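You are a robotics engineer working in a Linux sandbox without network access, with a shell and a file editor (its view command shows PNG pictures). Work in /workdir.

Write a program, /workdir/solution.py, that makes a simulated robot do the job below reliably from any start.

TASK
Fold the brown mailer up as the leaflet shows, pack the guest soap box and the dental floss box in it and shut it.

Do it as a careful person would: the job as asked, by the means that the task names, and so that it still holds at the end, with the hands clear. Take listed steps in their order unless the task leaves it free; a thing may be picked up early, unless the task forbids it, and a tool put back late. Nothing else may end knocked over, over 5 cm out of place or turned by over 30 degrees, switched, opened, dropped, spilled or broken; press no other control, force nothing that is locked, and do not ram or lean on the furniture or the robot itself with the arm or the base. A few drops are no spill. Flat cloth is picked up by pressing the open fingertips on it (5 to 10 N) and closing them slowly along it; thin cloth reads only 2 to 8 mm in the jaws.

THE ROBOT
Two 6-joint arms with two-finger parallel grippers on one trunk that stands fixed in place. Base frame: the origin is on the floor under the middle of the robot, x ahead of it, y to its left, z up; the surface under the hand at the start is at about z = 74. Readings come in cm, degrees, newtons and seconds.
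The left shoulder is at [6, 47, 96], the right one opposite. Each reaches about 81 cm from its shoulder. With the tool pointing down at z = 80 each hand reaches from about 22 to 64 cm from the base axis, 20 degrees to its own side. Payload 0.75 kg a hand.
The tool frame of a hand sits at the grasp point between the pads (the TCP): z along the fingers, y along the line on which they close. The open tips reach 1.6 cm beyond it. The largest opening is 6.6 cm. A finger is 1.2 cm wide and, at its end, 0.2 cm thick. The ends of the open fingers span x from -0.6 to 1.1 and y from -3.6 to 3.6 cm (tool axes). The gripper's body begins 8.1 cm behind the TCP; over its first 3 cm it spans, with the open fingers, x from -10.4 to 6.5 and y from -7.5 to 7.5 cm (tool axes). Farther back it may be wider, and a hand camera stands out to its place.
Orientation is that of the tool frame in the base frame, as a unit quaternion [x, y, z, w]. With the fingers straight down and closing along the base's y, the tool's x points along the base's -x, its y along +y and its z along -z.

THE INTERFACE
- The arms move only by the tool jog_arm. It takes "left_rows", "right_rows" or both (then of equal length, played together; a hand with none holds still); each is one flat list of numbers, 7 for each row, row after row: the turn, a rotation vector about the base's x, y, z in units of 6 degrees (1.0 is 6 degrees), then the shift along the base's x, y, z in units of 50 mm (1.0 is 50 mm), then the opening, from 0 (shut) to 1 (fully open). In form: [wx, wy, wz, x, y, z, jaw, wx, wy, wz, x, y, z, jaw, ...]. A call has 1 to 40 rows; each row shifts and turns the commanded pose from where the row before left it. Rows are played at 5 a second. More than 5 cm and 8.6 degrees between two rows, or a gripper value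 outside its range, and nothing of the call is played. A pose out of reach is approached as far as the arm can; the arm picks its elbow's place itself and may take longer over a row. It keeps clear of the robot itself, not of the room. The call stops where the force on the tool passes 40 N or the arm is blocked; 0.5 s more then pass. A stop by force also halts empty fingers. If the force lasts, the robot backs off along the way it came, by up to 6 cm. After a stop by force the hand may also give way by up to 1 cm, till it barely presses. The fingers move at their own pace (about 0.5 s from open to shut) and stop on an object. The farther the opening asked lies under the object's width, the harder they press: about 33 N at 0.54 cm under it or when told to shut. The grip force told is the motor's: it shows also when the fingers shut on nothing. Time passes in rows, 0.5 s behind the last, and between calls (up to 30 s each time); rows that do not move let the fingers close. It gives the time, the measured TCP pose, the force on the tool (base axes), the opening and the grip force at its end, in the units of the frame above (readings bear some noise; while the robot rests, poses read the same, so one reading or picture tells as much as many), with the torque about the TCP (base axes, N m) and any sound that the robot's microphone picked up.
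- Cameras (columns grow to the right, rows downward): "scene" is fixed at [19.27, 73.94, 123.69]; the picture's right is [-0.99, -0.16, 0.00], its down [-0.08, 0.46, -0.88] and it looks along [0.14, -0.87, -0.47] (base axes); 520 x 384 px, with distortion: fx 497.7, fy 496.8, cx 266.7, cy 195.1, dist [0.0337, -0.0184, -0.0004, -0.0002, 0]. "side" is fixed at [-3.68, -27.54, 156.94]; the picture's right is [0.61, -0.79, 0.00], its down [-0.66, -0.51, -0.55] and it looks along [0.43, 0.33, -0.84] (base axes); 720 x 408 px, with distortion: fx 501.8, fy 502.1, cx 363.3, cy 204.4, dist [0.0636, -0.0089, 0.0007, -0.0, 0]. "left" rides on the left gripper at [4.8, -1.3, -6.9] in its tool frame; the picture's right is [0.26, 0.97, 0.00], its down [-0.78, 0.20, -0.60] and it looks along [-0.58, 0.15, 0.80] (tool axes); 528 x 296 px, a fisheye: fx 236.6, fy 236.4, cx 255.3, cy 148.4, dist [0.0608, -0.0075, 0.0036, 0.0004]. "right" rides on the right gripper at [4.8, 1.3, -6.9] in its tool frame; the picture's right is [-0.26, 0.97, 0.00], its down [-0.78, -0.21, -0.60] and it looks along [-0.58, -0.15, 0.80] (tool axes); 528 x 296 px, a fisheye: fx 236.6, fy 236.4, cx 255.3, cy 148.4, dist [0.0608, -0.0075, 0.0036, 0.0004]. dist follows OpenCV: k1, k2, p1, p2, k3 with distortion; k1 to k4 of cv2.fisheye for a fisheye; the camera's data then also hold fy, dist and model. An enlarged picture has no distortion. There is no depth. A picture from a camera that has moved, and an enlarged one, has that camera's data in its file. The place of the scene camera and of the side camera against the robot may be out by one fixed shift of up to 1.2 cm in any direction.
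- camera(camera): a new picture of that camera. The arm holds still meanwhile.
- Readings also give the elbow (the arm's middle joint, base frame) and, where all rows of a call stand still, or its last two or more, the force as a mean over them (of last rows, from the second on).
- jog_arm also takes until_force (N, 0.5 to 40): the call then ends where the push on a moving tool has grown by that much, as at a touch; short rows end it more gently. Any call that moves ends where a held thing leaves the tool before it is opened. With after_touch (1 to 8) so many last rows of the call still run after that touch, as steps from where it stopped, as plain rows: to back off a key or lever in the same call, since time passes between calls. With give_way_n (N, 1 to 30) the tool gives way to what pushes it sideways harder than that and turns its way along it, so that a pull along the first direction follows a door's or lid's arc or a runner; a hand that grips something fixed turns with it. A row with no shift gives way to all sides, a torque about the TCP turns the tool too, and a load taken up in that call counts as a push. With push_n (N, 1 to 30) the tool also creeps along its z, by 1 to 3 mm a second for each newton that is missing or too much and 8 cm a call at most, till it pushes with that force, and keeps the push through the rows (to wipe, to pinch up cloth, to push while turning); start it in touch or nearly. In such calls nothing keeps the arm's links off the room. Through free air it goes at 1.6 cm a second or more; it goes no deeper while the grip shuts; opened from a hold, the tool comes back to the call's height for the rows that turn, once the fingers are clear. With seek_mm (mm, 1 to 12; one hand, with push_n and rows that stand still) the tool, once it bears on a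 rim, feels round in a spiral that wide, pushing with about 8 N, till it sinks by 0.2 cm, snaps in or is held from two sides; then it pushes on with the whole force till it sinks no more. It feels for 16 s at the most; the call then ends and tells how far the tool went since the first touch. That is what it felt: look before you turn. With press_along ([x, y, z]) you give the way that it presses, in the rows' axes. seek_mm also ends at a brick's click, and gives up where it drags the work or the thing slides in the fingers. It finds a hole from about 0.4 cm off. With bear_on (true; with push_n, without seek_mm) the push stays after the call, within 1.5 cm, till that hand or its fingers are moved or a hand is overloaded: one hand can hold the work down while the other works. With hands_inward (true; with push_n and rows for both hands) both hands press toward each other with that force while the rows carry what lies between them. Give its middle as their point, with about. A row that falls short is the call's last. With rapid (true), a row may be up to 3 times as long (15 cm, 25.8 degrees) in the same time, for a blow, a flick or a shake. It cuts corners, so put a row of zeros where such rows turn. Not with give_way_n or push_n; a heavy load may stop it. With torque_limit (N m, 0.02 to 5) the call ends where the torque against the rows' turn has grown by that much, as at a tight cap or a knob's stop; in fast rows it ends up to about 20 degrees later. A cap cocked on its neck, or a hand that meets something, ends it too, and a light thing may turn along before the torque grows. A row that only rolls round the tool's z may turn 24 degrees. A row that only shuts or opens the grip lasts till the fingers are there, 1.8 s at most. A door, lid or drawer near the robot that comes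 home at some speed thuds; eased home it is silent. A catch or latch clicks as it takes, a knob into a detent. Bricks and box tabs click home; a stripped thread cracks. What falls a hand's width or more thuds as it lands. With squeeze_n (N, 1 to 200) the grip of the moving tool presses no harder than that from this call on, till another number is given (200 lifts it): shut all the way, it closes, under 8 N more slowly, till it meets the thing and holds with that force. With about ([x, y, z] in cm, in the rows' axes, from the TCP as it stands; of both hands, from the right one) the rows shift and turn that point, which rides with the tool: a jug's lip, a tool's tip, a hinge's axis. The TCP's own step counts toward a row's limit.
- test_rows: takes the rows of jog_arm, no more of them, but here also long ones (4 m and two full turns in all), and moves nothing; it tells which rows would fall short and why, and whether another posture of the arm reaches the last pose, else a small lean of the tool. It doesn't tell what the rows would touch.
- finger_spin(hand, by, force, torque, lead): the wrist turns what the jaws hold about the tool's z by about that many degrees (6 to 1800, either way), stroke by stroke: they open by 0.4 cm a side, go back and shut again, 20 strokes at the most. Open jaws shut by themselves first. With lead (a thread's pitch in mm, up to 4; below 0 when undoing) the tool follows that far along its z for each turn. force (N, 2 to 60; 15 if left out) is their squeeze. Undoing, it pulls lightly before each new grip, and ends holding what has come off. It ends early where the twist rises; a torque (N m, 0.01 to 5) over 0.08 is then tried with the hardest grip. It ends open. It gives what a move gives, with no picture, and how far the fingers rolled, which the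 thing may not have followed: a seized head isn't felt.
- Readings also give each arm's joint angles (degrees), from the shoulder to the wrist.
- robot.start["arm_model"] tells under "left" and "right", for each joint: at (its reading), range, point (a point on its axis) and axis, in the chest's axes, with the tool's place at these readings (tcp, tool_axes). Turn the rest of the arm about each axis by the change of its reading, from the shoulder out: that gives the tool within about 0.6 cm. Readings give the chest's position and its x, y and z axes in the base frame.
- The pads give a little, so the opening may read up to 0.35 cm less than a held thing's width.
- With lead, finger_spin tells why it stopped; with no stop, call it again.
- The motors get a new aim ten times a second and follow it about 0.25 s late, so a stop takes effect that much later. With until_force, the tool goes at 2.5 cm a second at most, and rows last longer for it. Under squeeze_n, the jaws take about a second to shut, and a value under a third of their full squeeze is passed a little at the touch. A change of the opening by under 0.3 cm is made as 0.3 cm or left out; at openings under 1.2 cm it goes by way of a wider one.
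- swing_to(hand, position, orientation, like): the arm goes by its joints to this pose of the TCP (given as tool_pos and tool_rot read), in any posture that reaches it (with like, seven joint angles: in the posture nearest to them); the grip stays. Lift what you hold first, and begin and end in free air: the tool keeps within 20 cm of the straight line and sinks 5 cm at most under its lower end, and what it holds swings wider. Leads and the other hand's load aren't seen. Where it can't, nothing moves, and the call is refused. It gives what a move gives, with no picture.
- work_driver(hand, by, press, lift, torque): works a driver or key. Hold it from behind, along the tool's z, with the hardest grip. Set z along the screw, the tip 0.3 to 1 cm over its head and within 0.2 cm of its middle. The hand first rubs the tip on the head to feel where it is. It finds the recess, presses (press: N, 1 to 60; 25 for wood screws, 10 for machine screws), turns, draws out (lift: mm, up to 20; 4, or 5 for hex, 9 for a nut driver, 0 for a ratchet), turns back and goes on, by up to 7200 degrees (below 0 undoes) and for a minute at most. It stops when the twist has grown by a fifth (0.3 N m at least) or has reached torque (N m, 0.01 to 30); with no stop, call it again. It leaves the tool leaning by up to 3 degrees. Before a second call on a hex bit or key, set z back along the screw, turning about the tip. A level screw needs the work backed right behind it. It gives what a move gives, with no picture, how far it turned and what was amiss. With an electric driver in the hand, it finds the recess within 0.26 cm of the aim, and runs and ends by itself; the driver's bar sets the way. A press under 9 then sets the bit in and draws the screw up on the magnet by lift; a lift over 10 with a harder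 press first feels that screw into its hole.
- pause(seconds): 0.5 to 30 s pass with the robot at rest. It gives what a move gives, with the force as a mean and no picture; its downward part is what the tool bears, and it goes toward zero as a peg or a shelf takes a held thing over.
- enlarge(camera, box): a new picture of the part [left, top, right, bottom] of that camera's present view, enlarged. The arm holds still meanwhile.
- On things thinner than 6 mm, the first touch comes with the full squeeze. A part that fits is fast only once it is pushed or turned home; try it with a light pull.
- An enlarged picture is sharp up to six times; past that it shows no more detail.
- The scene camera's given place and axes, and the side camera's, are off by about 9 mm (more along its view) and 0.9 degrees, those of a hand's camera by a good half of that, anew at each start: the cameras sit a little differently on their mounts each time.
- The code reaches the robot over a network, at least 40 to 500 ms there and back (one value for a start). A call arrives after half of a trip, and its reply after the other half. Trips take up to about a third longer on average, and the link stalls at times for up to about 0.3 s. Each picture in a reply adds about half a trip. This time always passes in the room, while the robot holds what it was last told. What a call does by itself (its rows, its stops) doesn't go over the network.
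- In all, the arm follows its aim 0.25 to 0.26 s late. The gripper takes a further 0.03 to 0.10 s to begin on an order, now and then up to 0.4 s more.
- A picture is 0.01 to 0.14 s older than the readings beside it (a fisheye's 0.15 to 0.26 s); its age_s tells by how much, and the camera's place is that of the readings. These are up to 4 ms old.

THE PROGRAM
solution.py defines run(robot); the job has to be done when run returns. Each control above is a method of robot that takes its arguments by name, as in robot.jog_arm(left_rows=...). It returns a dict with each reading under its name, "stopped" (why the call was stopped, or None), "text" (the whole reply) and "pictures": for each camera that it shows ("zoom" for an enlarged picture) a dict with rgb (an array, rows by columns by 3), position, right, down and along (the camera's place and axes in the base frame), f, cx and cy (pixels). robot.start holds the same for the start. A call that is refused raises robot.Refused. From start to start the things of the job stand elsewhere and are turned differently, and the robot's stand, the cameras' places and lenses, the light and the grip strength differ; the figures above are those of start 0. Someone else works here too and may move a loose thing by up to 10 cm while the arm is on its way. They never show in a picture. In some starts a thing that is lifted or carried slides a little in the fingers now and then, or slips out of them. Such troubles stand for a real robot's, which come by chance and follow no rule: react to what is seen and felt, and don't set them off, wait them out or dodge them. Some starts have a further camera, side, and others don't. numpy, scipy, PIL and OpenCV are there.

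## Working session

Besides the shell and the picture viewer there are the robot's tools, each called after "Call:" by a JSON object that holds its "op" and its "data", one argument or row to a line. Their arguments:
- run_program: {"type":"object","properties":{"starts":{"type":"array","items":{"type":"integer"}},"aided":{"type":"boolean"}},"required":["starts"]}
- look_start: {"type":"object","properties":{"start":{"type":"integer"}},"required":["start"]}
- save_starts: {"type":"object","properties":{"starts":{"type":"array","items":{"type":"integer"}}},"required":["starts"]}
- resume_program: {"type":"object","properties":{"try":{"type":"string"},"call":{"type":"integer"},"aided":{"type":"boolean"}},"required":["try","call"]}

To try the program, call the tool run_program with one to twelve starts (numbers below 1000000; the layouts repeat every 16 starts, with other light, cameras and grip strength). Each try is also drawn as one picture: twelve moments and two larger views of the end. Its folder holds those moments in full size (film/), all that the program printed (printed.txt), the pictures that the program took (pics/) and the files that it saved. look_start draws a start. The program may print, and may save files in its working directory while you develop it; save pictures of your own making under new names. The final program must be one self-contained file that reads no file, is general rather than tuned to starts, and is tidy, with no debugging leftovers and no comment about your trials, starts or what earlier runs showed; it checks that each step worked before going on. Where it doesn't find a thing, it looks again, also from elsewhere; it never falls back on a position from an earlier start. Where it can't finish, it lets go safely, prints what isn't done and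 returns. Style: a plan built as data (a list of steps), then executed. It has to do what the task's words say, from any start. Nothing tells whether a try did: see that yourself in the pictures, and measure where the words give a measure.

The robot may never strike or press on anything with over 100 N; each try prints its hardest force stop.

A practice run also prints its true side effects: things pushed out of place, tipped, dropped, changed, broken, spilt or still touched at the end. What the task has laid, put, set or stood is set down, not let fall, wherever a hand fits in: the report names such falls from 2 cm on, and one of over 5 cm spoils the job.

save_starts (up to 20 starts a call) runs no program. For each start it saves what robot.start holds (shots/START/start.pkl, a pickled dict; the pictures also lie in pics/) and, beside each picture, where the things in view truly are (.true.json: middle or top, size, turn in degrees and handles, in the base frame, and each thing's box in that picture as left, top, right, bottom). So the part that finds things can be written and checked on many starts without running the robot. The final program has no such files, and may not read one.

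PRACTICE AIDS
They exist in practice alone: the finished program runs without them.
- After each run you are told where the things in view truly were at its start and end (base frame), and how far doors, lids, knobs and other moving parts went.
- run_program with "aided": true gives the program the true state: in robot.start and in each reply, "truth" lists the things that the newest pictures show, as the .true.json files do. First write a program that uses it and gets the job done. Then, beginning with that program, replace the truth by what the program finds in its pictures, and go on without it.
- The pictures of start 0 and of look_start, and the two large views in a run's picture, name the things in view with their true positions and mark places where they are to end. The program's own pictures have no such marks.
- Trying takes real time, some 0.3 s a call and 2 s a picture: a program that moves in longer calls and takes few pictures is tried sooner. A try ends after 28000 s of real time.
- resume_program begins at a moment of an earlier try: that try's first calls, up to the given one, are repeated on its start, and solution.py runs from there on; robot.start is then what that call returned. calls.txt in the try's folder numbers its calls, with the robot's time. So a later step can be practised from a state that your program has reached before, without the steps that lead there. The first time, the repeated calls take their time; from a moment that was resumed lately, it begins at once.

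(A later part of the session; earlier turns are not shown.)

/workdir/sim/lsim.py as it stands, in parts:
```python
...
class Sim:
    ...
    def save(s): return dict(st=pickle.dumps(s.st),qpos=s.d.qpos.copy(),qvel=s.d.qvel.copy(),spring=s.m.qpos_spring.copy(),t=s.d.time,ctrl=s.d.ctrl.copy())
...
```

Call:
{"op": "run_program", "data": {
  "starts": [96,97,98,99,100,101]
}}

```text
start 96: the program ran to its end; ended at 1012 s after 546 calls; force stops 0; side effects: none; picture: runs/090_start96/film.png
truly, at the start (base frame, cm): brown mailer middle [27.7, 3.2, 74.1], turned -115.0 degrees; guest soap box middle [43.0, 25.8, 74.9], turned -31.0 degrees; brown mailer inside top [28.0, 3.1, 74.3], turned -115.0 degrees; dental floss box middle [35.5, -22.6, 74.8], turned -135.0 degrees; brown mailer right back ear middle [30.3, -9.8, 74.1], turned to 0.0 degrees (shut 90.0, open 0.0); brown mailer right lid wing middle [38.0, -12.4, 74.1], turned to 0.0 degrees (shut 90.0, open 0.0); brown mailer left inner wall middle [35.3, 19.7, 74.1], turned to -0.0 degrees (shut 90.0, open 0.0); brown mailer left wall top middle [34.0, 16.8, 74.1], turned to -0.0 degrees (shut 90.0, open 0.0); brown mailer back wall middle [35.0, -0.2, 74.1], turned to -0.0 degrees (shut 90.0, open 0.0); brown mailer left outer wall middle [32.6, 13.9, 74.1], turned to -0.0 degrees (shut 90.0, open 0.0); brown mailer lid middle [42.1, -3.5, 74.1], turned to -0.0 degrees (shut 90.0, open 0.0); brown mailer right outer wall middle [22.7, -7.4, 74.1], turned to -0.0 degrees (shut 90.0, open 0.0); brown mailer right wall top middle [21.4, -10.4, 74.1], turned to -0.0 degrees (shut 90.0, open 0.0); brown mailer left front ear middle [25.0, 16.3, 74.1], turned to -0.0 degrees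 (shut 90.0, open 0.0); brown mailer left back ear middle [39.4, 9.6, 74.1], turned to 0.0 degrees (shut 90.0, open 0.0); brown mailer right inner wall middle [20.0, -13.2, 74.1], turned to -0.0 degrees (shut 90.0, open 0.0)
truly, at the end (base frame, cm): brown mailer middle [40.2, 0.8, 74.1], turned -91.0 degrees; guest soap box middle [40.8, 4.0, 75.2], turned 178.0 degrees; brown mailer inside top [40.6, 0.8, 74.3], turned -91.0 degrees; dental floss box middle [40.6, -1.9, 75.1], turned -1.0 degrees; brown mailer left wall top middle [40.4, 9.3, 79.9], turned to 94.1 degrees (shut 90.0, open 0.0); brown mailer right wall top middle [40.0, -7.7, 79.9], turned to 94.5 degrees (shut 90.0, open 0.0); brown mailer left front ear middle [37.5, 9.4, 76.9], turned to 89.4 degrees (shut 90.0, open 0.0); brown mailer left outer wall middle [40.4, 9.7, 77.1], turned to 89.5 degrees (shut 90.0, open 0.0); brown mailer left lid wing middle [40.5, 8.3, 77.6], turned to 96.6 degrees (shut 90.0, open 0.0); brown mailer left inner wall middle [40.4, 9.0, 77.1], turned to 85.2 degrees (shut 90.0, open 0.0); brown mailer right front ear middle [37.1, -7.6, 76.9], turned to 89.4 degrees (shut 90.0, open 0.0); brown mailer right outer wall middle [40.0, -8.0, 77.1], turned to 89.5 degrees (shut 90.0, open 0.0); brown mailer right lid wing middle [40.2, -6.6, 77.6], turned to 98.8 degrees (shut 90.0, open 0.0); brown mailer right inner wall middle [40.0, -7.3, 77.1], turned to 84.7 degrees (shut 90.0, open 0.0); brown mailer left back ear middle [43.2, 9.3, 76.9], turned to 89.5 degrees (shut 90.0, open 0.0); brown mailer right back ear middle [42.9, -7.8, 76.9], turned to 89.5 degrees (shut 90.0, open 0.0)
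truly, parts that move: brown mailer right back ear turns from 90 (shut) to 0 (open) degrees: 0 at the start, -33.6 to 147.3 on the way, 89.5 at the end; brown mailer right lid wing turns from 90 (shut) to 0 (open) degrees: 0 at the start, 0 to 166.3 on the way, 98.8 at the end; brown mailer left inner wall turns from 90 (shut) to 0 (open) degrees: -0 at the start, -0 to 98.8 on the way, 85.2 at the end; brown mailer left wall top turns from 90 (shut) to 0 (open) degrees: -0 at the start, -0 to 98.1 on the way, 94.1 at the end; brown mailer back wall turns from 90 (shut) to 0 (open) degrees: -0 at the start, -0 to 148.7 on the way, 91 at the end; brown mailer left outer wall turns from 90 (shut) to 0 (open) degrees: -0 at the start, -0 to 90.4 on the way, 89.5 at the end; brown mailer lid turns from 90 (shut) to 0 (open) degrees: -0 at the start, -1 to 91.5 on the way, 91.5 at the end; brown mailer right outer wall turns from 90 (shut) to 0 (open) degrees: -0 at the start, -0 to 90.4 on the way, 89.5 at the end
The mailer is packed and shut.

start 97: the program ran to its end; ended at 1089 s after 537 calls; force stops 0; side effects: none; picture: runs/090_start97/film.png
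truly, at the start (base frame, cm): brown mailer middle [32.8, 1.0, 74.1], turned -114.0 degrees; guest soap box middle [45.9, 35.8, 74.9], turned 141.0 degrees; brown mailer inside top [33.2, 0.8, 74.3], turned -114.0 degrees; dental floss box middle [29.4, -27.3, 74.8], turned 27.0 degrees; brown mailer right back ear middle [35.5, -12.1, 74.1], turned to 0.0 degrees (shut 90.0, open 0.0); brown mailer right outer wall middle [27.9, -9.7, 74.1], turned to -0.0 degrees (shut 90.0, open 0.0); brown mailer right wall top middle [26.6, -12.7, 74.1], turned to -0.0 degrees (shut 90.0, open 0.0); brown mailer right inner wall middle [25.3, -15.5, 74.1], turned to -0.0 degrees (shut 90.0, open 0.0); brown mailer right lid wing middle [43.3, -14.6, 74.1], turned to 0.0 degrees (shut 90.0, open 0.0); brown mailer back wall middle [40.1, -2.4, 74.1], turned to -0.0 degrees (shut 90.0, open 0.0); brown mailer right front ear middle [21.1, -5.5, 74.1], turned to -0.0 degrees (shut 90.0, open 0.0); brown mailer lid middle [47.3, -5.6, 74.1], turned to -0.0 degrees (shut 90.0, open 0.0); brown mailer front wall middle [25.5, 4.3, 74.1], turned to 0.0 degrees (shut 90.0, open 0.0); brown mailer left front ear middle [30.0, 14.0, 74.1], turned to -0.0 degrees (shut 90.0, open 0.0); brown mailer left outer wall middle [37.7, 11.7, 74.1], turned to -0.0 degrees (shut 90.0, open 0.0); brown mailer tuck flap middle [54.1, -8.7, 74.1], turned to -0.0 degrees (shut 90.0, open 0.0)
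truly, at the end (base frame, cm): brown mailer middle [40.9, 0.1, 74.2], turned -88.0 degrees; guest soap box middle [41.1, 3.0, 75.2], turned 2.0 degrees; brown mailer inside top [41.3, 0.1, 74.3], turned -88.0 degrees; brown mailer left wall top middle [40.6, 8.6, 79.9], turned to 94.3 degrees (shut 90.0, open 0.0); brown mailer right wall top middle [41.1, -8.4, 79.9], turned to 94.8 degrees (shut 90.0, open 0.0); brown mailer left front ear middle [37.7, 8.5, 76.9], turned to 89.4 degrees (shut 90.0, open 0.0); brown mailer left outer wall middle [40.6, 8.9, 77.1], turned to 89.5 degrees (shut 90.0, open 0.0); brown mailer left lid wing middle [40.8, 7.5, 77.6], turned to 96.8 degrees (shut 90.0, open 0.0); brown mailer left inner wall middle [40.7, 8.2, 77.1], turned to 85.0 degrees (shut 90.0, open 0.0); brown mailer right outer wall middle [41.1, -8.8, 77.1], turned to 89.5 degrees (shut 90.0, open 0.0); brown mailer right lid wing middle [41.2, -7.3, 77.6], turned to 98.1 degrees (shut 90.0, open 0.0); brown mailer right inner wall middle [41.1, -8.0, 77.1], turned to 84.5 degrees (shut 90.0, open 0.0); brown mailer left back ear middle [43.5, 8.7, 76.9], turned to 89.5 degrees (shut 90.0, open 0.0); brown mailer right back ear middle [44.0, -8.3, 76.9], turned to 89.5 degrees (shut 90.0, open 0.0); brown mailer lid middle [40.9, 0.1, 79.7], turned to 91.5 degrees (shut 90.0, open 0.0); brown mailer front wall middle [35.7, -0.1, 77.0], turned to 89.3 degrees (shut 90.0, open 0.0)
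truly, parts that move: brown mailer right back ear turns from 90 (shut) to 0 (open) degrees: 0 at the start, -37.2 to 147.6 on the way, 89.5 at the end; brown mailer right outer wall turns from 90 (shut) to 0 (open) degrees: -0 at the start, -0 to 90.5 on the way, 89.5 at the end; brown mailer right wall top turns from 90 (shut) to 0 (open) degrees: -0 at the start, -0 to 98 on the way, 94.8 at the end; brown mailer right inner wall turns from 90 (shut) to 0 (open) degrees: -0 at the start, -0 to 97.7 on the way, 84.5 at the end; brown mailer right lid wing turns from 90 (shut) to 0 (open) degrees: 0 at the start, 0 to 165.5 on the way, 98.1 at the end; brown mailer back wall turns from 90 (shut) to 0 (open) degrees: -0 at the start, -0 to 91.2 on the way, 91.1 at the end; brown mailer right front ear turns from 90 (shut) to 0 (open) degrees: -0 at the start, -38.9 to 148.2 on the way, 89.4 at the end; brown mailer lid turns from 90 (shut) to 0 (open) degrees: -0 at the start, -1 to 91.5 on the way, 91.5 at the end
The mailer is packed and shut.

start 98: the program ran to its end; ended at 1020 s after 532 calls; force stops 0; side effects: none; picture: runs/090_start98/film.png
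truly, at the start (base frame, cm): brown mailer middle [34.9, -9.3, 74.1], turned -129.0 degrees; guest soap box middle [39.8, 27.1, 74.9], turned 152.0 degrees; brown mailer inside top [35.2, -9.6, 74.3], turned -129.0 degrees; dental floss box middle [32.8, -36.1, 74.8], turned 81.0 degrees; brown mailer left front ear middle [35.6, 4.0, 74.1], turned to -0.0 degrees (shut 90.0, open 0.0); brown mailer right lid wing middle [41.0, -27.0, 74.1], turned to 0.0 degrees (shut 90.0, open 0.0); brown mailer tuck flap middle [53.0, -24.2, 74.1], turned to -0.0 degrees (shut 90.0, open 0.0); brown mailer left wall top middle [44.4, 2.3, 74.1], turned to -0.0 degrees (shut 90.0, open 0.0); brown mailer left outer wall middle [42.3, -0.2, 74.1], turned to -0.0 degrees (shut 90.0, open 0.0); brown mailer left inner wall middle [46.4, 4.7, 74.1], turned to -0.0 degrees (shut 90.0, open 0.0); brown mailer front wall middle [28.7, -4.2, 74.1], turned to 0.0 degrees (shut 90.0, open 0.0); brown mailer lid middle [47.2, -19.4, 74.1], turned to -0.0 degrees (shut 90.0, open 0.0); brown mailer right back ear middle [34.2, -22.6, 74.1], turned to 0.0 degrees (shut 90.0, open 0.0); brown mailer left back ear middle [47.8, -6.0, 74.1], turned to 0.0 degrees (shut 90.0, open 0.0); brown mailer back wall middle [41.1, -14.4, 74.1], turned to -0.0 degrees (shut 90.0, open 0.0); brown mailer left lid wing middle [53.4, -11.9, 74.1], turned to 0.0 degrees (shut 90.0, open 0.0)
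truly, at the end (base frame, cm): brown mailer middle [40.5, 0.1, 74.1], turned -89.0 degrees; guest soap box middle [41.0, 2.8, 75.2], turned 0.0 degrees; brown mailer inside top [40.9, 0.1, 74.3], turned -89.0 degrees; dental floss box middle [41.2, -2.6, 75.1], turned -179.0 degrees; brown mailer left wall top middle [40.3, 8.6, 79.9], turned to 94.3 degrees (shut 90.0, open 0.0); brown mailer right wall top middle [40.7, -8.4, 79.9], turned to 94.5 degrees (shut 90.0, open 0.0); brown mailer left front ear middle [37.3, 8.6, 76.9], turned to 89.4 degrees (shut 90.0, open 0.0); brown mailer left outer wall middle [40.3, 9.0, 77.1], turned to 89.5 degrees (shut 90.0, open 0.0); brown mailer right front ear middle [37.7, -8.5, 76.9], turned to 89.4 degrees (shut 90.0, open 0.0); brown mailer left lid wing middle [40.4, 7.6, 77.6], turned to 96.8 degrees (shut 90.0, open 0.0); brown mailer left inner wall middle [40.3, 8.2, 77.1], turned to 85.0 degrees (shut 90.0, open 0.0); brown mailer right outer wall middle [40.7, -8.7, 77.1], turned to 89.5 degrees (shut 90.0, open 0.0); brown mailer right lid wing middle [40.7, -7.3, 77.6], turned to 96.9 degrees (shut 90.0, open 0.0); brown mailer right inner wall middle [40.6, -8.0, 77.1], turned to 84.7 degrees (shut 90.0, open 0.0); brown mailer left back ear middle [43.1, 8.7, 76.9], turned to 89.5 degrees (shut 90.0, open 0.0); brown mailer right back ear middle [43.5, -8.3, 76.9], turned to 89.5 degrees (shut 90.0, open 0.0)
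truly, parts that move: brown mailer left front ear turns from 90 (shut) to 0 (open) degrees: -0 at the start, -39.2 to 148 on the way, 89.4 at the end; brown mailer right lid wing turns from 90 (shut) to 0 (open) degrees: 0 at the start, 0 to 164 on the way, 96.9 at the end; brown mailer tuck flap turns from 90 (shut) to 0 (open) degrees: -0 at the start, -0 to 119.4 on the way, 88.1 at the end; brown mailer left wall top turns from 90 (shut) to 0 (open) degrees: -0 at the start, -0 to 98.8 on the way, 94.3 at the end; brown mailer left outer wall turns from 90 (shut) to 0 (open) degrees: -0 at the start, -0 to 90.5 on the way, 89.5 at the end; brown mailer left inner wall turns from 90 (shut) to 0 (open) degrees: -0 at the start, -0 to 97.7 on the way, 85 at the end; brown mailer front wall turns from 90 (shut) to 0 (open) degrees: 0 at the start, 0 to 151 on the way, 89.2 at the end; brown mailer lid turns from 90 (shut) to 0 (open) degrees: -0 at the start, -1.2 to 91.5 on the way, 91.5 at the end
The mailer is packed and shut.

start 99: the program ran to its end; ended at 886 s after 452 calls; force stops 0; side effects: none; picture: runs/090_start99/film.png
truly, at the start (base frame, cm): brown mailer middle [43.6, 0.8, 74.1], turned -157.0 degrees; guest soap box middle [67.2, 34.4, 74.9], turned 73.0 degrees; brown mailer inside top [43.8, 0.5, 74.3], turned -157.0 degrees; dental floss box middle [26.8, -20.0, 74.8], turned -71.0 degrees; brown mailer right back ear middle [36.8, -10.6, 74.1], turned to 0.0 degrees (shut 90.0, open 0.0); brown mailer right wall top middle [29.8, -5.0, 74.1], turned to -0.0 degrees (shut 90.0, open 0.0); brown mailer right inner wall middle [26.9, -6.2, 74.1], turned to -0.0 degrees (shut 90.0, open 0.0); brown mailer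 right outer wall middle [32.8, -3.7, 74.1], turned to -0.0 degrees (shut 90.0, open 0.0); brown mailer right lid wing middle [40.8, -17.7, 74.1], turned to 0.0 degrees (shut 90.0, open 0.0); brown mailer back wall middle [46.8, -6.6, 74.1], turned to -0.0 degrees (shut 90.0, open 0.0); brown mailer right front ear middle [30.7, 3.9, 74.1], turned to -0.0 degrees (shut 90.0, open 0.0); brown mailer lid middle [49.8, -13.9, 74.1], turned to -0.0 degrees (shut 90.0, open 0.0); brown mailer tuck flap middle [52.8, -20.8, 74.1], turned to -0.0 degrees (shut 90.0, open 0.0); brown mailer front wall middle [40.5, 8.2, 74.1], turned to 0.0 degrees (shut 90.0, open 0.0); brown mailer left back ear middle [56.6, -2.3, 74.1], turned to 0.0 degrees (shut 90.0, open 0.0); brown mailer left lid wing middle [58.9, -10.1, 74.1], turned to 0.0 degrees (shut 90.0, open 0.0)
truly, at the end (base frame, cm): brown mailer middle [43.1, -2.7, 74.1], turned -90.0 degrees; guest soap box middle [56.2, 31.9, 74.9], turned 69.0 degrees; brown mailer inside top [43.5, -2.7, 74.3], turned -90.0 degrees; dental floss box middle [34.6, -35.7, 74.8], turned -101.0 degrees; brown mailer right lid wing middle [48.9, -12.4, 85.0], turned to -8.0 degrees (shut 90.0, open 0.0); brown mailer right inner wall middle [43.2, -20.1, 76.7], turned to -0.3 degrees (shut 90.0, open 0.0); brown mailer tuck flap middle [48.8, -2.6, 92.5], turned to 0.0 degrees (shut 90.0, open 0.0); brown mailer left lid wing middle [48.5, 7.2, 85.0], turned to 1.3 degrees (shut 90.0, open 0.0); brown mailer right front ear middle [40.1, -11.9, 76.9], turned to 71.2 degrees (shut 90.0, open 0.0); brown mailer right wall top middle [43.2, -17.6, 74.9], turned to 30.6 degrees (shut 90.0, open 0.0); brown mailer left wall top middle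 [43.1, 5.9, 80.0], turned to 85.0 degrees (shut 90.0, open 0.0); brown mailer right back ear middle [46.1, -11.3, 77.0], turned to 85.3 degrees (shut 90.0, open 0.0); brown mailer right outer wall middle [43.2, -14.4, 74.4], turned to 5.1 degrees (shut 90.0, open 0.0); brown mailer lid middle [48.6, -2.6, 84.9], turned to -0.6 degrees (shut 90.0, open 0.0); brown mailer left front ear middle [40.2, 5.8, 76.9], turned to 89.4 degrees (shut 90.0, open 0.0); brown mailer left outer wall middle [43.1, 6.2, 77.1], turned to 89.5 degrees (shut 90.0, open 0.0)
truly, parts that move: brown mailer right back ear turns from 90 (shut) to 0 (open) degrees: 0 at the start, -36.6 to 144.9 on the way, 85.3 at the end; brown mailer right wall top turns from 90 (shut) to 0 (open) degrees: -0 at the start, -0 to 30.6 on the way, 30.6 at the end; brown mailer right inner wall turns from 90 (shut) to 0 (open) degrees: -0 at the start, -0.8 to 1 on the way, -0.3 at the end; brown mailer right outer wall turns from 90 (shut) to 0 (open) degrees: -0 at the start, -0 to 5.3 on the way, 5.1 at the end; brown mailer right lid wing turns from 90 (shut) to 0 (open) degrees: 0 at the start, -15.6 to 0.1 on the way, -8 at the end; brown mailer back wall turns from 90 (shut) to 0 (open) degrees: -0 at the start, -0 to 88.6 on the way, 88.6 at the end; brown mailer right front ear turns from 90 (shut) to 0 (open) degrees: -0 at the start, -38.4 to 148.5 on the way, 71.2 at the end; brown mailer lid turns from 90 (shut) to 0 (open) degrees: -0 at the start, -0.9 to 0.4 on the way, -0.6 at the end
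Not done: raise the right side, roll the right side in, pack the guest soap box, pack the dental floss box, bend the tuck flap, bend the right wing, square the right wing, bend the left wing, square the left wing, lower the lid, tuck the flap in, press the lid shut

start 100: the program ran to its end; ended at 1113 s after 562 calls; force stops 0; side effects: none; picture: runs/090_start100/film.png
truly, at the start (base frame, cm): brown mailer middle [28.0, -10.1, 74.1], turned -110.0 degrees; guest soap box middle [40.8, 23.8, 74.9], turned 154.0 degrees; brown mailer inside top [28.3, -10.2, 74.3], turned -110.0 degrees; dental floss box middle [49.5, -33.3, 74.8], turned -31.0 degrees; brown mailer left inner wall middle [34.2, 6.9, 74.1], turned to -0.0 degrees (shut 90.0, open 0.0); brown mailer left wall top middle [33.1, 4.0, 74.1], turned to -0.0 degrees (shut 90.0, open 0.0); brown mailer left outer wall middle [32.0, 0.9, 74.1], turned to -0.0 degrees (shut 90.0, open 0.0); brown mailer right lid wing middle [39.6, -24.8, 74.1], turned to 0.0 degrees (shut 90.0, open 0.0); brown mailer left back ear middle [39.1, -2.7, 74.1], turned to 0.0 degrees (shut 90.0, open 0.0); brown mailer left front ear middle [24.2, 2.7, 74.1], turned to -0.0 degrees (shut 90.0, open 0.0); brown mailer right back ear middle [31.7, -22.9, 74.1], turned to 0.0 degrees (shut 90.0, open 0.0); brown mailer lid middle [42.9, -15.6, 74.1], turned to -0.0 degrees (shut 90.0, open 0.0); brown mailer tuck flap middle [50.0, -18.2, 74.1], turned to -0.0 degrees (shut 90.0, open 0.0); brown mailer back wall middle [35.5, -12.9, 74.1], turned to -0.0 degrees (shut 90.0, open 0.0); brown mailer left lid wing middle [46.3, -6.4, 74.1], turned to 0.0 degrees (shut 90.0, open 0.0); brown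 mailer right outer wall middle [23.9, -21.1, 74.1], turned to -0.0 degrees (shut 90.0, open 0.0)
truly, at the end (base frame, cm): brown mailer middle [39.8, 0.1, 74.1], turned -85.0 degrees; guest soap box middle [40.1, 3.3, 75.2], turned 5.0 degrees; brown mailer inside top [40.2, 0.2, 74.3], turned -85.0 degrees; brown mailer left wall top middle [39.1, 8.6, 79.9], turned to 94.3 degrees (shut 90.0, open 0.0); brown mailer right wall top middle [40.5, -8.4, 79.9], turned to 94.3 degrees (shut 90.0, open 0.0); brown mailer left front ear middle [36.2, 8.4, 76.9], turned to 89.4 degrees (shut 90.0, open 0.0); brown mailer left outer wall middle [39.1, 8.9, 77.1], turned to 89.5 degrees (shut 90.0, open 0.0); brown mailer left lid wing middle [39.3, 7.6, 77.6], turned to 96.8 degrees (shut 90.0, open 0.0); brown mailer left inner wall middle [39.1, 8.2, 77.1], turned to 85.0 degrees (shut 90.0, open 0.0); brown mailer right outer wall middle [40.5, -8.7, 77.1], turned to 89.5 degrees (shut 90.0, open 0.0); brown mailer right lid wing middle [40.5, -7.3, 77.6], turned to 95.5 degrees (shut 90.0, open 0.0); brown mailer right inner wall middle [40.5, -8.0, 77.1], turned to 85.0 degrees (shut 90.0, open 0.0); brown mailer left back ear middle [41.9, 8.8, 76.9], turned to 89.5 degrees (shut 90.0, open 0.0); brown mailer right back ear middle [43.3, -8.1, 76.9], turned to 89.5 degrees (shut 90.0, open 0.0); brown mailer lid middle [39.8, 0.1, 79.7], turned to 91.4 degrees (shut 90.0, open 0.0); brown mailer front wall middle [34.6, -0.3, 77.0], turned to 89.3 degrees (shut 90.0, open 0.0)
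truly, parts that move: brown mailer left inner wall turns from 90 (shut) to 0 (open) degrees: -0 at the start, -0 to 95.9 on the way, 85 at the end; brown mailer left wall top turns from 90 (shut) to 0 (open) degrees: -0 at the start, -0 to 98 on the way, 94.3 at the end; brown mailer left outer wall turns from 90 (shut) to 0 (open) degrees: -0 at the start, -0 to 90.5 on the way, 89.5 at the end; brown mailer right lid wing turns from 90 (shut) to 0 (open) degrees: 0 at the start, 0 to 166.7 on the way, 95.5 at the end; brown mailer left back ear turns from 90 (shut) to 0 (open) degrees: 0 at the start, -37.1 to 151 on the way, 89.5 at the end; brown mailer left front ear turns from 90 (shut) to 0 (open) degrees: -0 at the start, -38.8 to 150.3 on the way, 89.4 at the end; brown mailer right back ear turns from 90 (shut) to 0 (open) degrees: 0 at the start, -37.9 to 147.7 on the way, 89.5 at the end; brown mailer lid turns from 90 (shut) to 0 (open) degrees: -0 at the start, -1.2 to 91.4 on the way, 91.4 at the end
Trouble with "pack the dental floss box": the dental floss box is not where it was
The mailer is packed and shut.

start 101: the program ran to its end; ended at 1131 s after 540 calls; force stops 0; side effects: none; picture: runs/090_start101/film.png
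truly, at the start (base frame, cm): brown mailer middle [33.5, 3.7, 74.1], turned -78.0 degrees; guest soap box middle [43.1, 23.4, 74.9], turned 89.0 degrees; brown mailer inside top [33.9, 3.8, 74.3], turned -78.0 degrees; dental floss box middle [38.7, -28.7, 74.8], turned 28.0 degrees; brown mailer left back ear middle [39.0, 15.8, 74.1], turned to 0.0 degrees (shut 90.0, open 0.0); brown mailer left outer wall middle [31.0, 15.2, 74.1], turned to -0.0 degrees (shut 90.0, open 0.0); brown mailer left wall top middle [30.4, 18.3, 74.1], turned to -0.0 degrees (shut 90.0, open 0.0); brown mailer left lid wing middle [47.1, 16.6, 74.1], turned to 0.0 degrees (shut 90.0, open 0.0); brown mailer left inner wall middle [29.7, 21.4, 74.1], turned to -0.0 degrees (shut 90.0, open 0.0); brown mailer back wall middle [41.4, 5.3, 74.1], turned to -0.0 degrees (shut 90.0, open 0.0); brown mailer lid middle [49.1, 7.0, 74.1], turned to -0.0 degrees (shut 90.0, open 0.0); brown mailer left front ear middle [23.5, 12.5, 74.1], turned to -0.0 degrees (shut 90.0, open 0.0); brown mailer right inner wall middle [37.3, -14.1, 74.1], turned to -0.0 degrees (shut 90.0, open 0.0); brown mailer right wall top middle [36.6, -11.0, 74.1], turned to -0.0 degrees (shut 90.0, open 0.0); brown mailer right front ear middle [28.0, -8.5, 74.1], turned to -0.0 degrees (shut 90.0, open 0.0); brown mailer right outer wall middle [35.9, -7.8, 74.1], turned to -0.0 degrees (shut 90.0, open 0.0)
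truly, at the end (base frame, cm): brown mailer middle [40.2, 0.1, 74.1], turned -84.0 degrees; guest soap box middle [40.5, 2.6, 75.2], turned 5.0 degrees; brown mailer inside top [40.6, 0.2, 74.3], turned -84.0 degrees; dental floss box middle [40.9, -3.1, 75.1], turned -174.0 degrees; brown mailer left wall top middle [39.4, 8.6, 79.9], turned to 94.6 degrees (shut 90.0, open 0.0); brown mailer right wall top middle [41.0, -8.4, 79.9], turned to 91.0 degrees (shut 90.0, open 0.0); brown mailer left outer wall middle [39.4, 8.9, 77.1], turned to 89.5 degrees (shut 90.0, open 0.0); brown mailer left front ear middle [36.5, 8.3, 76.9], turned to 89.4 degrees (shut 90.0, open 0.0); brown mailer right front ear middle [38.1, -8.6, 76.9], turned to 89.4 degrees (shut 90.0, open 0.0); brown mailer left lid wing middle [39.6, 7.6, 77.6], turned to 96.6 degrees (shut 90.0, open 0.0); brown mailer left inner wall middle [39.4, 8.2, 77.1], turned to 84.6 degrees (shut 90.0, open 0.0); brown mailer right outer wall middle [41.1, -8.7, 77.1], turned to 89.5 degrees (shut 90.0, open 0.0); brown mailer right lid wing middle [41.0, -7.3, 77.6], turned to 96.8 degrees (shut 90.0, open 0.0); brown mailer left back ear middle [42.2, 8.9, 76.9], turned to 89.5 degrees (shut 90.0, open 0.0); brown mailer right inner wall middle [41.0, -8.0, 77.1], turned to 88.3 degrees (shut 90.0, open 0.0); brown mailer right back ear middle [43.9, -8.1, 76.9], turned to 89.4 degrees (shut 90.0, open 0.0)
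truly, parts that move: brown mailer left back ear turns from 90 (shut) to 0 (open) degrees: 0 at the start, -35.6 to 151.1 on the way, 89.5 at the end; brown mailer left outer wall turns from 90 (shut) to 0 (open) degrees: -0 at the start, -0 to 90.5 on the way, 89.5 at the end; brown mailer left wall top turns from 90 (shut) to 0 (open) degrees: -0 at the start, -0 to 98.3 on the way, 94.6 at the end; brown mailer left lid wing turns from 90 (shut) to 0 (open) degrees: 0 at the start, 0 to 163.8 on the way, 96.6 at the end; brown mailer left inner wall turns from 90 (shut) to 0 (open) degrees: -0 at the start, -0 to 98.6 on the way, 84.6 at the end; brown mailer back wall turns from 90 (shut) to 0 (open) degrees: -0 at the start, -0 to 91.3 on the way, 91.2 at the end; brown mailer lid turns from 90 (shut) to 0 (open) degrees: -0 at the start, -1.2 to 91.4 on the way, 91.4 at the end; brown mailer left front ear turns from 90 (shut) to 0 (open) degrees: -0 at the start, -37.4 to 149.2 on the way, 89.4 at the end
The mailer is packed and shut.
```

View /workdir/runs/090_start99/film.png

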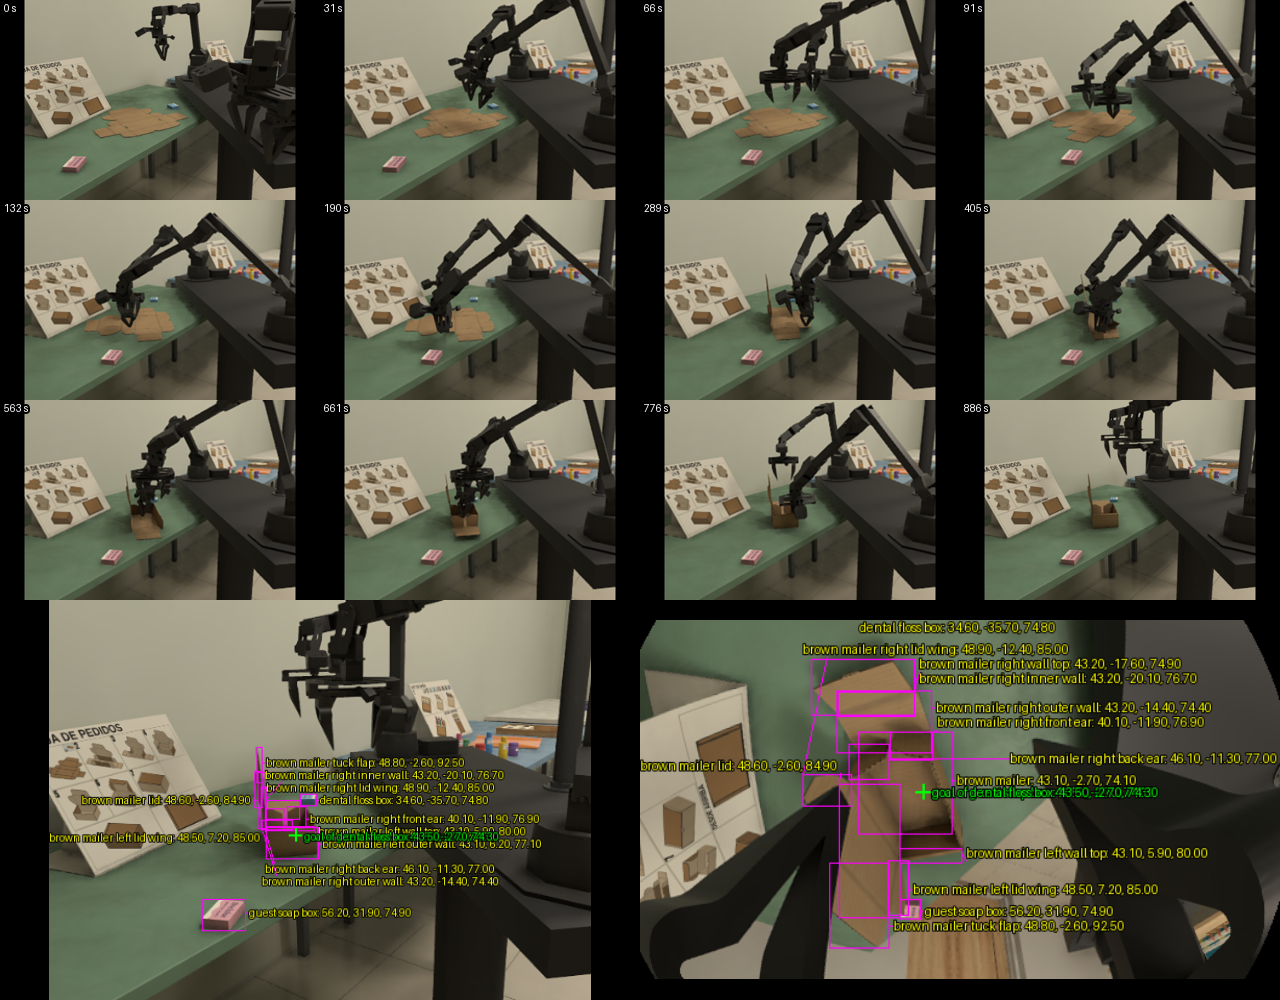

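```bash
cd /workdir && ls runs/090_start99; ls runs/090_start99/pics | grep png | tail -50 | tr '\n' ' '; sed -n 1,5p runs/090_start99/calls.txt | cut -c1-300; tail -130 runs/090_start99/calls.txt | cut -c1-110; cat tools/mk.py
```

```text
calls.txt
film
film.png
pics
printed.txt
solution.py
243_left.png 244_right.png 248_left.png 249_right.png 259_left.png 260_right.png 272_left.png 273_right.png 284_left.png 285_right.png 294_left.png 295_right.png 299_left.png 300_right.png 311_left.png 312_right.png 322_left.png 323_right.png 334_left.png 335_right.png 346_left.png 347_right.png 358_left.png 359_right.png 368_left.png 369_right.png 380_left.png 381_right.png 392_left.png 393_right.png 402_left.png 403_right.png 413_left.png 414_right.png 423_left.png 424_right.png 434_left.png 435_right.png 446_left.png 447_right.png 458_left.png 459_right.png 469_left.png 470_right.png 480_left.png 481_right.png 491_left.png 492_right.png 502_left.png 503_right.png 1 0.8 s swing_to
2 1.7 s swing_to
3 1.9 s camera
4 2.1 s camera
5 5.1 s jog_arm
323 592.8 s camera
324 593.1 s camera
325 595.5 s jog_arm
326 596.8 s jog_arm
327 597.6 s jog_arm
328 598.7 s jog_arm
329 604.3 s jog_arm
330 612.0 s pause
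331 614.8 s jog_arm
332 617.0 s jog_arm
333 618.1 s pause
334 618.3 s camera
335 618.5 s camera
336 622.0 s jog_arm
337 623.7 s swing_to
338 625.9 s jog_arm
339 627.0 s jog_arm
340 627.9 s jog_arm
341 630.7 s jog_arm
342 637.5 s jog_arm
343 640.5 s jog_arm
344 641.6 s pause
345 641.8 s camera
346 642.0 s camera
347 646.8 s jog_arm
348 647.9 s jog_arm
349 648.7 s jog_arm
350 651.6 s jog_arm
351 658.3 s jog_arm
352 661.2 s jog_arm
353 662.3 s pause
354 662.5 s camera
355 662.7 s camera
356 666.5 s jog_arm
357 667.4 s jog_arm
358 674.7 s jog_arm
359 676.2 s jog_arm
360 677.0 s jog_arm
361 677.9 s jog_arm
362 680.4 s jog_arm
363 681.3 s jog_arm
364 682.4 s pause
365 682.6 s camera
366 682.8 s camera
367 686.6 s jog_arm
368 687.7 s jog_arm
369 692.8 s jog_arm
370 695.4 s pause
371 698.9 s jog_arm
372 702.0 s jog_arm
373 703.2 s pause
374 703.3 s camera
375 703.6 s camera
376 708.5 s jog_arm
377 709.9 s jog_arm
378 710.8 s jog_arm
379 711.6 s jog_arm
380 719.5 s jog_arm
381 725.3 s jog_arm
382 727.8 s jog_arm
383 730.9 s jog_arm
384 732.1 s pause
385 732.2 s camera
386 732.5 s camera
387 736.1 s jog_arm
388 741.4 s jog_arm
389 746.7 s jog_arm
390 748.2 s jog_arm
391 749.1 s jog_arm
392 750.0 s jog_arm
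393 752.1 s jog_arm
394 753.0 s jog_arm
395 754.1 s pause
396 754.3 s camera
397 754.5 s camera
398 758.4 s jog_arm
399 759.5 s jog_arm
400 760.3 s jog_arm
401 761.2 s jog_arm
402 766.2 s jog_arm
403 768.9 s pause
404 772.4 s jog_arm
405 775.5 s jog_arm
406 776.7 s pause
407 776.8 s camera
408 777.0 s camera
409 783.8 s jog_arm
410 784.9 s jog_arm
411 785.7 s jog_arm
412 786.6 s jog_arm
413 791.7 s jog_arm
414 794.3 s pause
415 797.8 s jog_arm
416 800.9 s jog_arm
417 802.1 s pause
418 802.2 s camera
419 802.5 s camera
420 809.4 s jog_arm
421 810.4 s jog_arm
422 811.3 s jog_arm
423 816.4 s jog_arm
424 819.0 s pause
425 822.5 s jog_arm
426 825.6 s jog_arm
427 826.7 s pause
428 826.9 s camera
429 827.1 s camera
430 834.1 s jog_arm
431 835.1 s jog_arm
432 836.0 s jog_arm
433 836.9 s jog_arm
434 842.0 s jog_arm
435 844.6 s pause
436 848.1 s jog_arm
437 851.2 s jog_arm
438 852.3 s pause
439 852.5 s camera
440 852.7 s camera
441 859.4 s jog_arm
442 860.5 s jog_arm
443 861.3 s jog_arm
444 866.4 s jog_arm
445 869.0 s pause
446 872.5 s jog_arm
447 875.6 s jog_arm
448 876.8 s pause
449 876.9 s camera
450 877.1 s camera
451 880.7 s jog_arm
452 886.2 s jog_arm
# mk.py FIRST LAST [run-folder to resume from] [truth=0]
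import sys,base64,pickle,glob
a=[x for x in sys.argv[1:] if '=' not in x]; kw=dict(x.split('=') for x in sys.argv[1:] if '=' in x)
src=''.join(open(f).read() for f in sorted(glob.glob('/workdir/src/[a-d]_*.py'))); state=''
if len(a)>2:
    d=sorted(glob.glob(f'/workdir/runs/{a[2]}*'))[0]; b=open(f'{d}/state{a[0]}.pkl','rb').read(); state=base64.b64encode(b).decode(); print('resume',d.split('/')[-1],'call',pickle.loads(b)[3]['n'])
extra=open(kw['extra']).read() if 'extra' in kw else ''
open('/workdir/solution.py','w').write(src+f'\nVERBOSE={[w for w in kw.get("v","").split(",") if w]}\nFIRST,LAST,MOST,STATE={a[0]},{a[1]},{kw.get("most",3)},{state!r}\n'+open('/workdir/exp/real.py').read()+extra)
```

```bash
cd /workdir && python3 - <<'EOF'
from PIL import Image, ImageDraw
import glob
d='runs/090_start99/pics/'
names=['260_right','273_right','285_right','295_right','300_right','414_right','424_right','447_right','459_right','470_right','481_right','503_right']
im=Image.new('RGB',(528*3,296*4))
for k,n in enumerate(names):
    p=Image.open(d+n+'.png').convert('RGB'); ImageDraw.Draw(p).text((5,5),n,fill=(255,255,0)); im.paste(p,(528*(k%3),296*(k//3)))
im.save('view/a.png')
EOF
cat exp/real.py | head -130
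```

```text
# ======== practice harness
import pickle,base64,time,traceback
from scipy.optimize import least_squares
np.set_printoptions(precision=2,suppress=True,linewidth=200)
_log=open('log.txt','w')
def ab(n): return ''.join(w[0] for w in n.split()) if ' ' in n else n
def short(t,ref=None,lim=2.5): return 'M %.1f %.1f %.1f | '%tuple(t[:3])+' '.join('%s=%.0f'%(ab(n),a) for i,(n,a) in enumerate(zip(CREASES,t[3:])) if abs(a-(0 if ref is None else ref[3+i]))>lim)
NAMES={'back wall':'back','front wall':'front','lid':'lid','tuck flap':'tuck',**{f'{s} {a}':f'{s} {b}' for s in SIDE for a,b in(('outer wall','outer'),('wall top','top'),('inner wall','inner'),('back ear','back ear'),('front ear','front ear'),('lid wing','wing'))}}
CENTRE={n:(lambda m:(m['m10']/m['m00'],m['m01']/m['m00']))(cv2.moments(p['outline'].astype(np.float32))) for n,p in PANELS.items()}
class Spy:
    def __init__(s,robot): s.robot=robot; s.n=0; s.start=robot.start; s.Refused=robot.Refused; s.true=Mailer(0,0,0); s.things={}; s.scene=robot.start.get('pictures',{}).get('scene'); s.t=0; s.fresh=set(); s.note(robot.start); s.shown=s.true.state*0
    def note(s,r):
        t=r.get('truth') or []; s.t=r.get('clock',s.t)
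        seen={}
        for x in (t['things'] if isinstance(t,dict) else t):
            n=x['name'].replace('brown mailer ',''); s.things[n]=x
            if n=='brown mailer': s.true.state[:3]=(*x['centre'][:2],wrap(x['yaw']+90))
            if n in NAMES and 'now' in x: s.true[NAMES[n]]=x['now']; s.fresh.add(NAMES[n]); seen[NAMES[n]]=x['centre']
        lost=[c for c in CREASES if c not in seen and any(carried_by(c,n) for n in seen)]
        if lost and r.get('pictures'):
            was=np.array([s.true[c] for c in lost])
            def res(a):
                for c,v in zip(lost,a): s.true[c]=v
                return np.concatenate([s.true.point(n,*CENTRE[n])-c for n,c in seen.items()]+[(a-was)*0.004])
            if np.abs(res(was)).max()>0.35: res(least_squares(res,was).x)
    def __getattr__(s,name):
        def f(**k):
            r=getattr(s.robot,name)(**k); s.n+=1; s.note(r)
            if r.get('stopped'): log('   STOP call',s.n,r['stopped'])
            if name not in('camera','enlarge'):
                for l in r['text'].split('\n'):
                    if l and not re.match(r'(left|right)(_tool|_wrist|_grip|_joint|_elbow|_mean| joints)|chest|clock|stop',l): log('   TXT call',s.n,l[:200])
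            return r
        return f
    def zoom(s,P,half):
        p=s.scene; H,W=p['rgb'].shape[:2]; u,v=View(p).project(P); k=half*p['f']/np.linalg.norm(P-p['position'])
        a=min(k*W/H,W/2); k=a*H/W; u=np.clip(u,a,W-a); v=np.clip(v,k,H-k)
        return s.enlarge(camera='scene',box=[int(u-a),int(v-k),int(u+a),int(v+k)])
    def peek(s,tag,wide=True,views=(),guess=None):
        if not s.things: return
        if wide: s.fresh=set(); s.zoom(s.true.at(0,0,7),14)
        if 'left front ear' not in s.fresh and 40<s.true['front'] and s.true['left inner']<60: s.zoom(s.true.point('left front ear',-9,9),1.5)
        if not {'lid','tuck','left wing'}<=s.fresh and s.true['back']>40: s.zoom(s.true.point('lid',20,7),2.5)
        if s.true['left inner']>60 and s.true['right inner']>60:
            for n in('tuck','left wing','right wing','lid'):
                if n not in s.fresh: s.zoom((guess or s.true).point(n,*CENTRE[n]),1.5)
                for v in views:
                    a,b=v.project((guess or s.true).point(n,*CENTRE[n]))
                    if n not in s.fresh and 16<a<510 and 10<b<285: s.enlarge(camera=v.hand,box=[int(a-15),int(b-9),int(a+15),int(b+9)])
        m=s.things['brown mailer']
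        log('  ',tag,'c%d'%s.n,short(s.true.state,s.shown,LIM),'tilt %s'%m['tilt'] if m['tilt'] else ''); s.shown=np.where(np.abs(s.true.state-s.shown)>LIM,s.true.state,s.shown)
LIM=0.7 if 'fine' in VERBOSE else 2.5
_run=run; _Job=Job; _print=print
def log(*a,**k): _print(*a,file=_log,flush=True,**k)
def print(*a): log('!!',*a); _print(*a)
class Enough(BaseException): pass
def run(robot):
    spy=Spy(robot); job=Job(spy); eyes=job.eyes; record=[]; step=[0,FIRST]; PLAN=make_plan(); tried=Counter()
    if STATE:
        A,J,E,S=pickle.loads(base64.b64decode(STATE))
        for h in SIDE: vars(job.arms[h]).update(A[h]); job.arms[h].read(robot.start); job.arms[h].aim=Aim(**A[h]['aim'])
        vars(job).update(J); job.secured.update(dict.fromkeys(vars(job).pop('clicked',()),1)); vars(eyes).update(E); vars(spy).update(S); job.goods={n:Good(n,*g) for n,g in J.get('goods',{}).items()}
        job.mailer=Mailer(0,0,0); job.mailer.state=job._m; spy.true.state=spy._t; spy.scene['rgb']=np.zeros(spy._shape,np.uint8); spy.camera(camera='scene')
    else:
        for h in SIDE: job.arms.anchor(h)
    def keep(kind,views,**k): record.append(dict(kind=kind,step=step[0],n=step[1],call=spy.n,views=[(v.picture,v.hand,v.reading) for v in views],true=spy.true.state.copy(),things=dict(spy.things),cal=eyes.calibration.copy(),**k))
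    track0,cal0,wait0,spot0,view0,att0=eyes.track,eyes.calibrate,job.arms.wait,eyes.spot,eyes.view,job.attempt
    shown=[job.mailer.state*0]; lastv=[0]
    def view(h): lastv[0]=view0(h); return lastv[0]
    def track(views,guess,*a,**k):
        m,sh=track0(views,guess,*a,**k); keep('track',views,guess=guess.state.copy(),args=(a,k),got=m.state.copy(),fresh=set(spy.fresh))
        err=(m.state-spy.true.state)*np.r_[1,1,1,[c in spy.fresh for c in CREASES]]; spy.fresh=set()
        if sh<0.5 or spy.things and np.any(np.abs(err)>doubts(.5,2,6)): log('      err',short(err,lim=6),'share %.2f'%sh)
        return m,sh
    def spot(hand,name,near=None):
        g=spot0(hand,name,near); keep('spot',[lastv[0]],name=name,near=near); t=spy.things.get(name)
        if not g: log('      spot none',name,near)
        elif t and ('spot' in VERBOSE or np.abs(g.place[:2]-t['centre'][:2]).max()>.7 or abs(wrap(g.heading-t['yaw'],180))>5): log('      spot',g.place[:2].round(1),'err',(g.place[:2]-t['centre'][:2]).round(1),round(wrap(g.heading-t['yaw'],180)))
        return g
    def calibrate(views,guess,*a,**k):
        out=cal0(views,guess,*a,**k); keep('cal',views,guess=guess.state.copy()); log('   cal',out[0].state[:3],'err',out[0].state[:3]-spy.true.state[:3],'share %.2f'%out[1]); return out
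    stroke0=job.arms.stroke
    def stroke(paths,**k):
        stroke0(paths,**k)
        if any(w in PLAN[step[0]].words for w in VERBOSE):
            for h in paths: a=job.arms[h]; log('     ',h[0],'aim',job.mailer.local(a.aim.point),'d',job.mailer.local(a.pose(a.aim.finger).point)-job.mailer.local(a.aim.point),'F',a.force.round(),a.width)
    job.arms.stroke=stroke
    def wait(t):
        wait0(t)
        if t>=1 and any(w in PLAN[step[0]].words for w in VERBOSE): spy.peek('wait')
        spy.fresh=set()
    def attempt(st):
        i=step[0]=[p.words for p in PLAN].index(st.words); tried[i]+=1
        if i>LAST or tried[i]>MOST: raise Enough()
        att0(st); step[1]+=1; m=job.mailer.state
        log('#%d [%d] %s t%.0f c%d'%(step[1],i,st.words.replace('the ',''),spy.t,spy.n),short(m,shown[0],3.5),*[g.place[:2].round(1) for n,g in job.goods.items() if n in st.words],'' if st.done[0](job,*st.done[1:]) else 'UNDONE'); shown[0]=np.where(np.abs(m-shown[0])>3.5,m,shown[0])
        pickle.dump(({h:vars(a)|{'aim':vars(a.aim)} for h,a in job.arms.arms.items()},{k:v for k,v in vars(job).items() if k not in('arms','eyes','mailer','robot','attempt')}|{'_m':job.mailer.state,'goods':{n:(g.place,g.heading) for n,g in job.goods.items()}},dict(calibration=eyes.calibration),dict(n=spy.n,scene={**spy.scene,'rgb':None},_shape=spy.scene['rgb'].shape,_t=spy.true.state)),open('state%d.pkl'%step[1],'wb'))
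    eyes.track,eyes.calibrate,job.arms.wait,eyes.spot,eyes.view,job.attempt=track,calibrate,wait,spot,view,attempt
    try:
        log('LEFT',[s.words for s in work(job,PLAN)][:2]); job.withdraw()
    except Enough: pass
    except Exception: log(*[l for l in traceback.format_exc().split('\n') if '^^' not in l and '~~' not in l][-6:],sep='\n')
    pickle.dump(record,open('views.pkl','wb'))

def slow_follow(self, hand, path, settle_at=None, **options):
    self.travel({hand: path})
    if settle_at is not None:
        if settle_at: self.arms.stroke({hand: path[1:settle_at + 1]})
        self.arms.settle(hand)
    rest = path[(settle_at or 0) + 1:]
    if len(rest)<5: return self.arms.stroke({hand: rest}, **options) if rest else None
    for a in rest:
        self.arms.stroke({hand: [a]}, **options); self.arms.robot.peek('x')
        if 'cam' in VERBOSE: self.arms.robot.camera(camera=hand)
if 'slow' in VERBOSE: Job.follow=slow_follow
```

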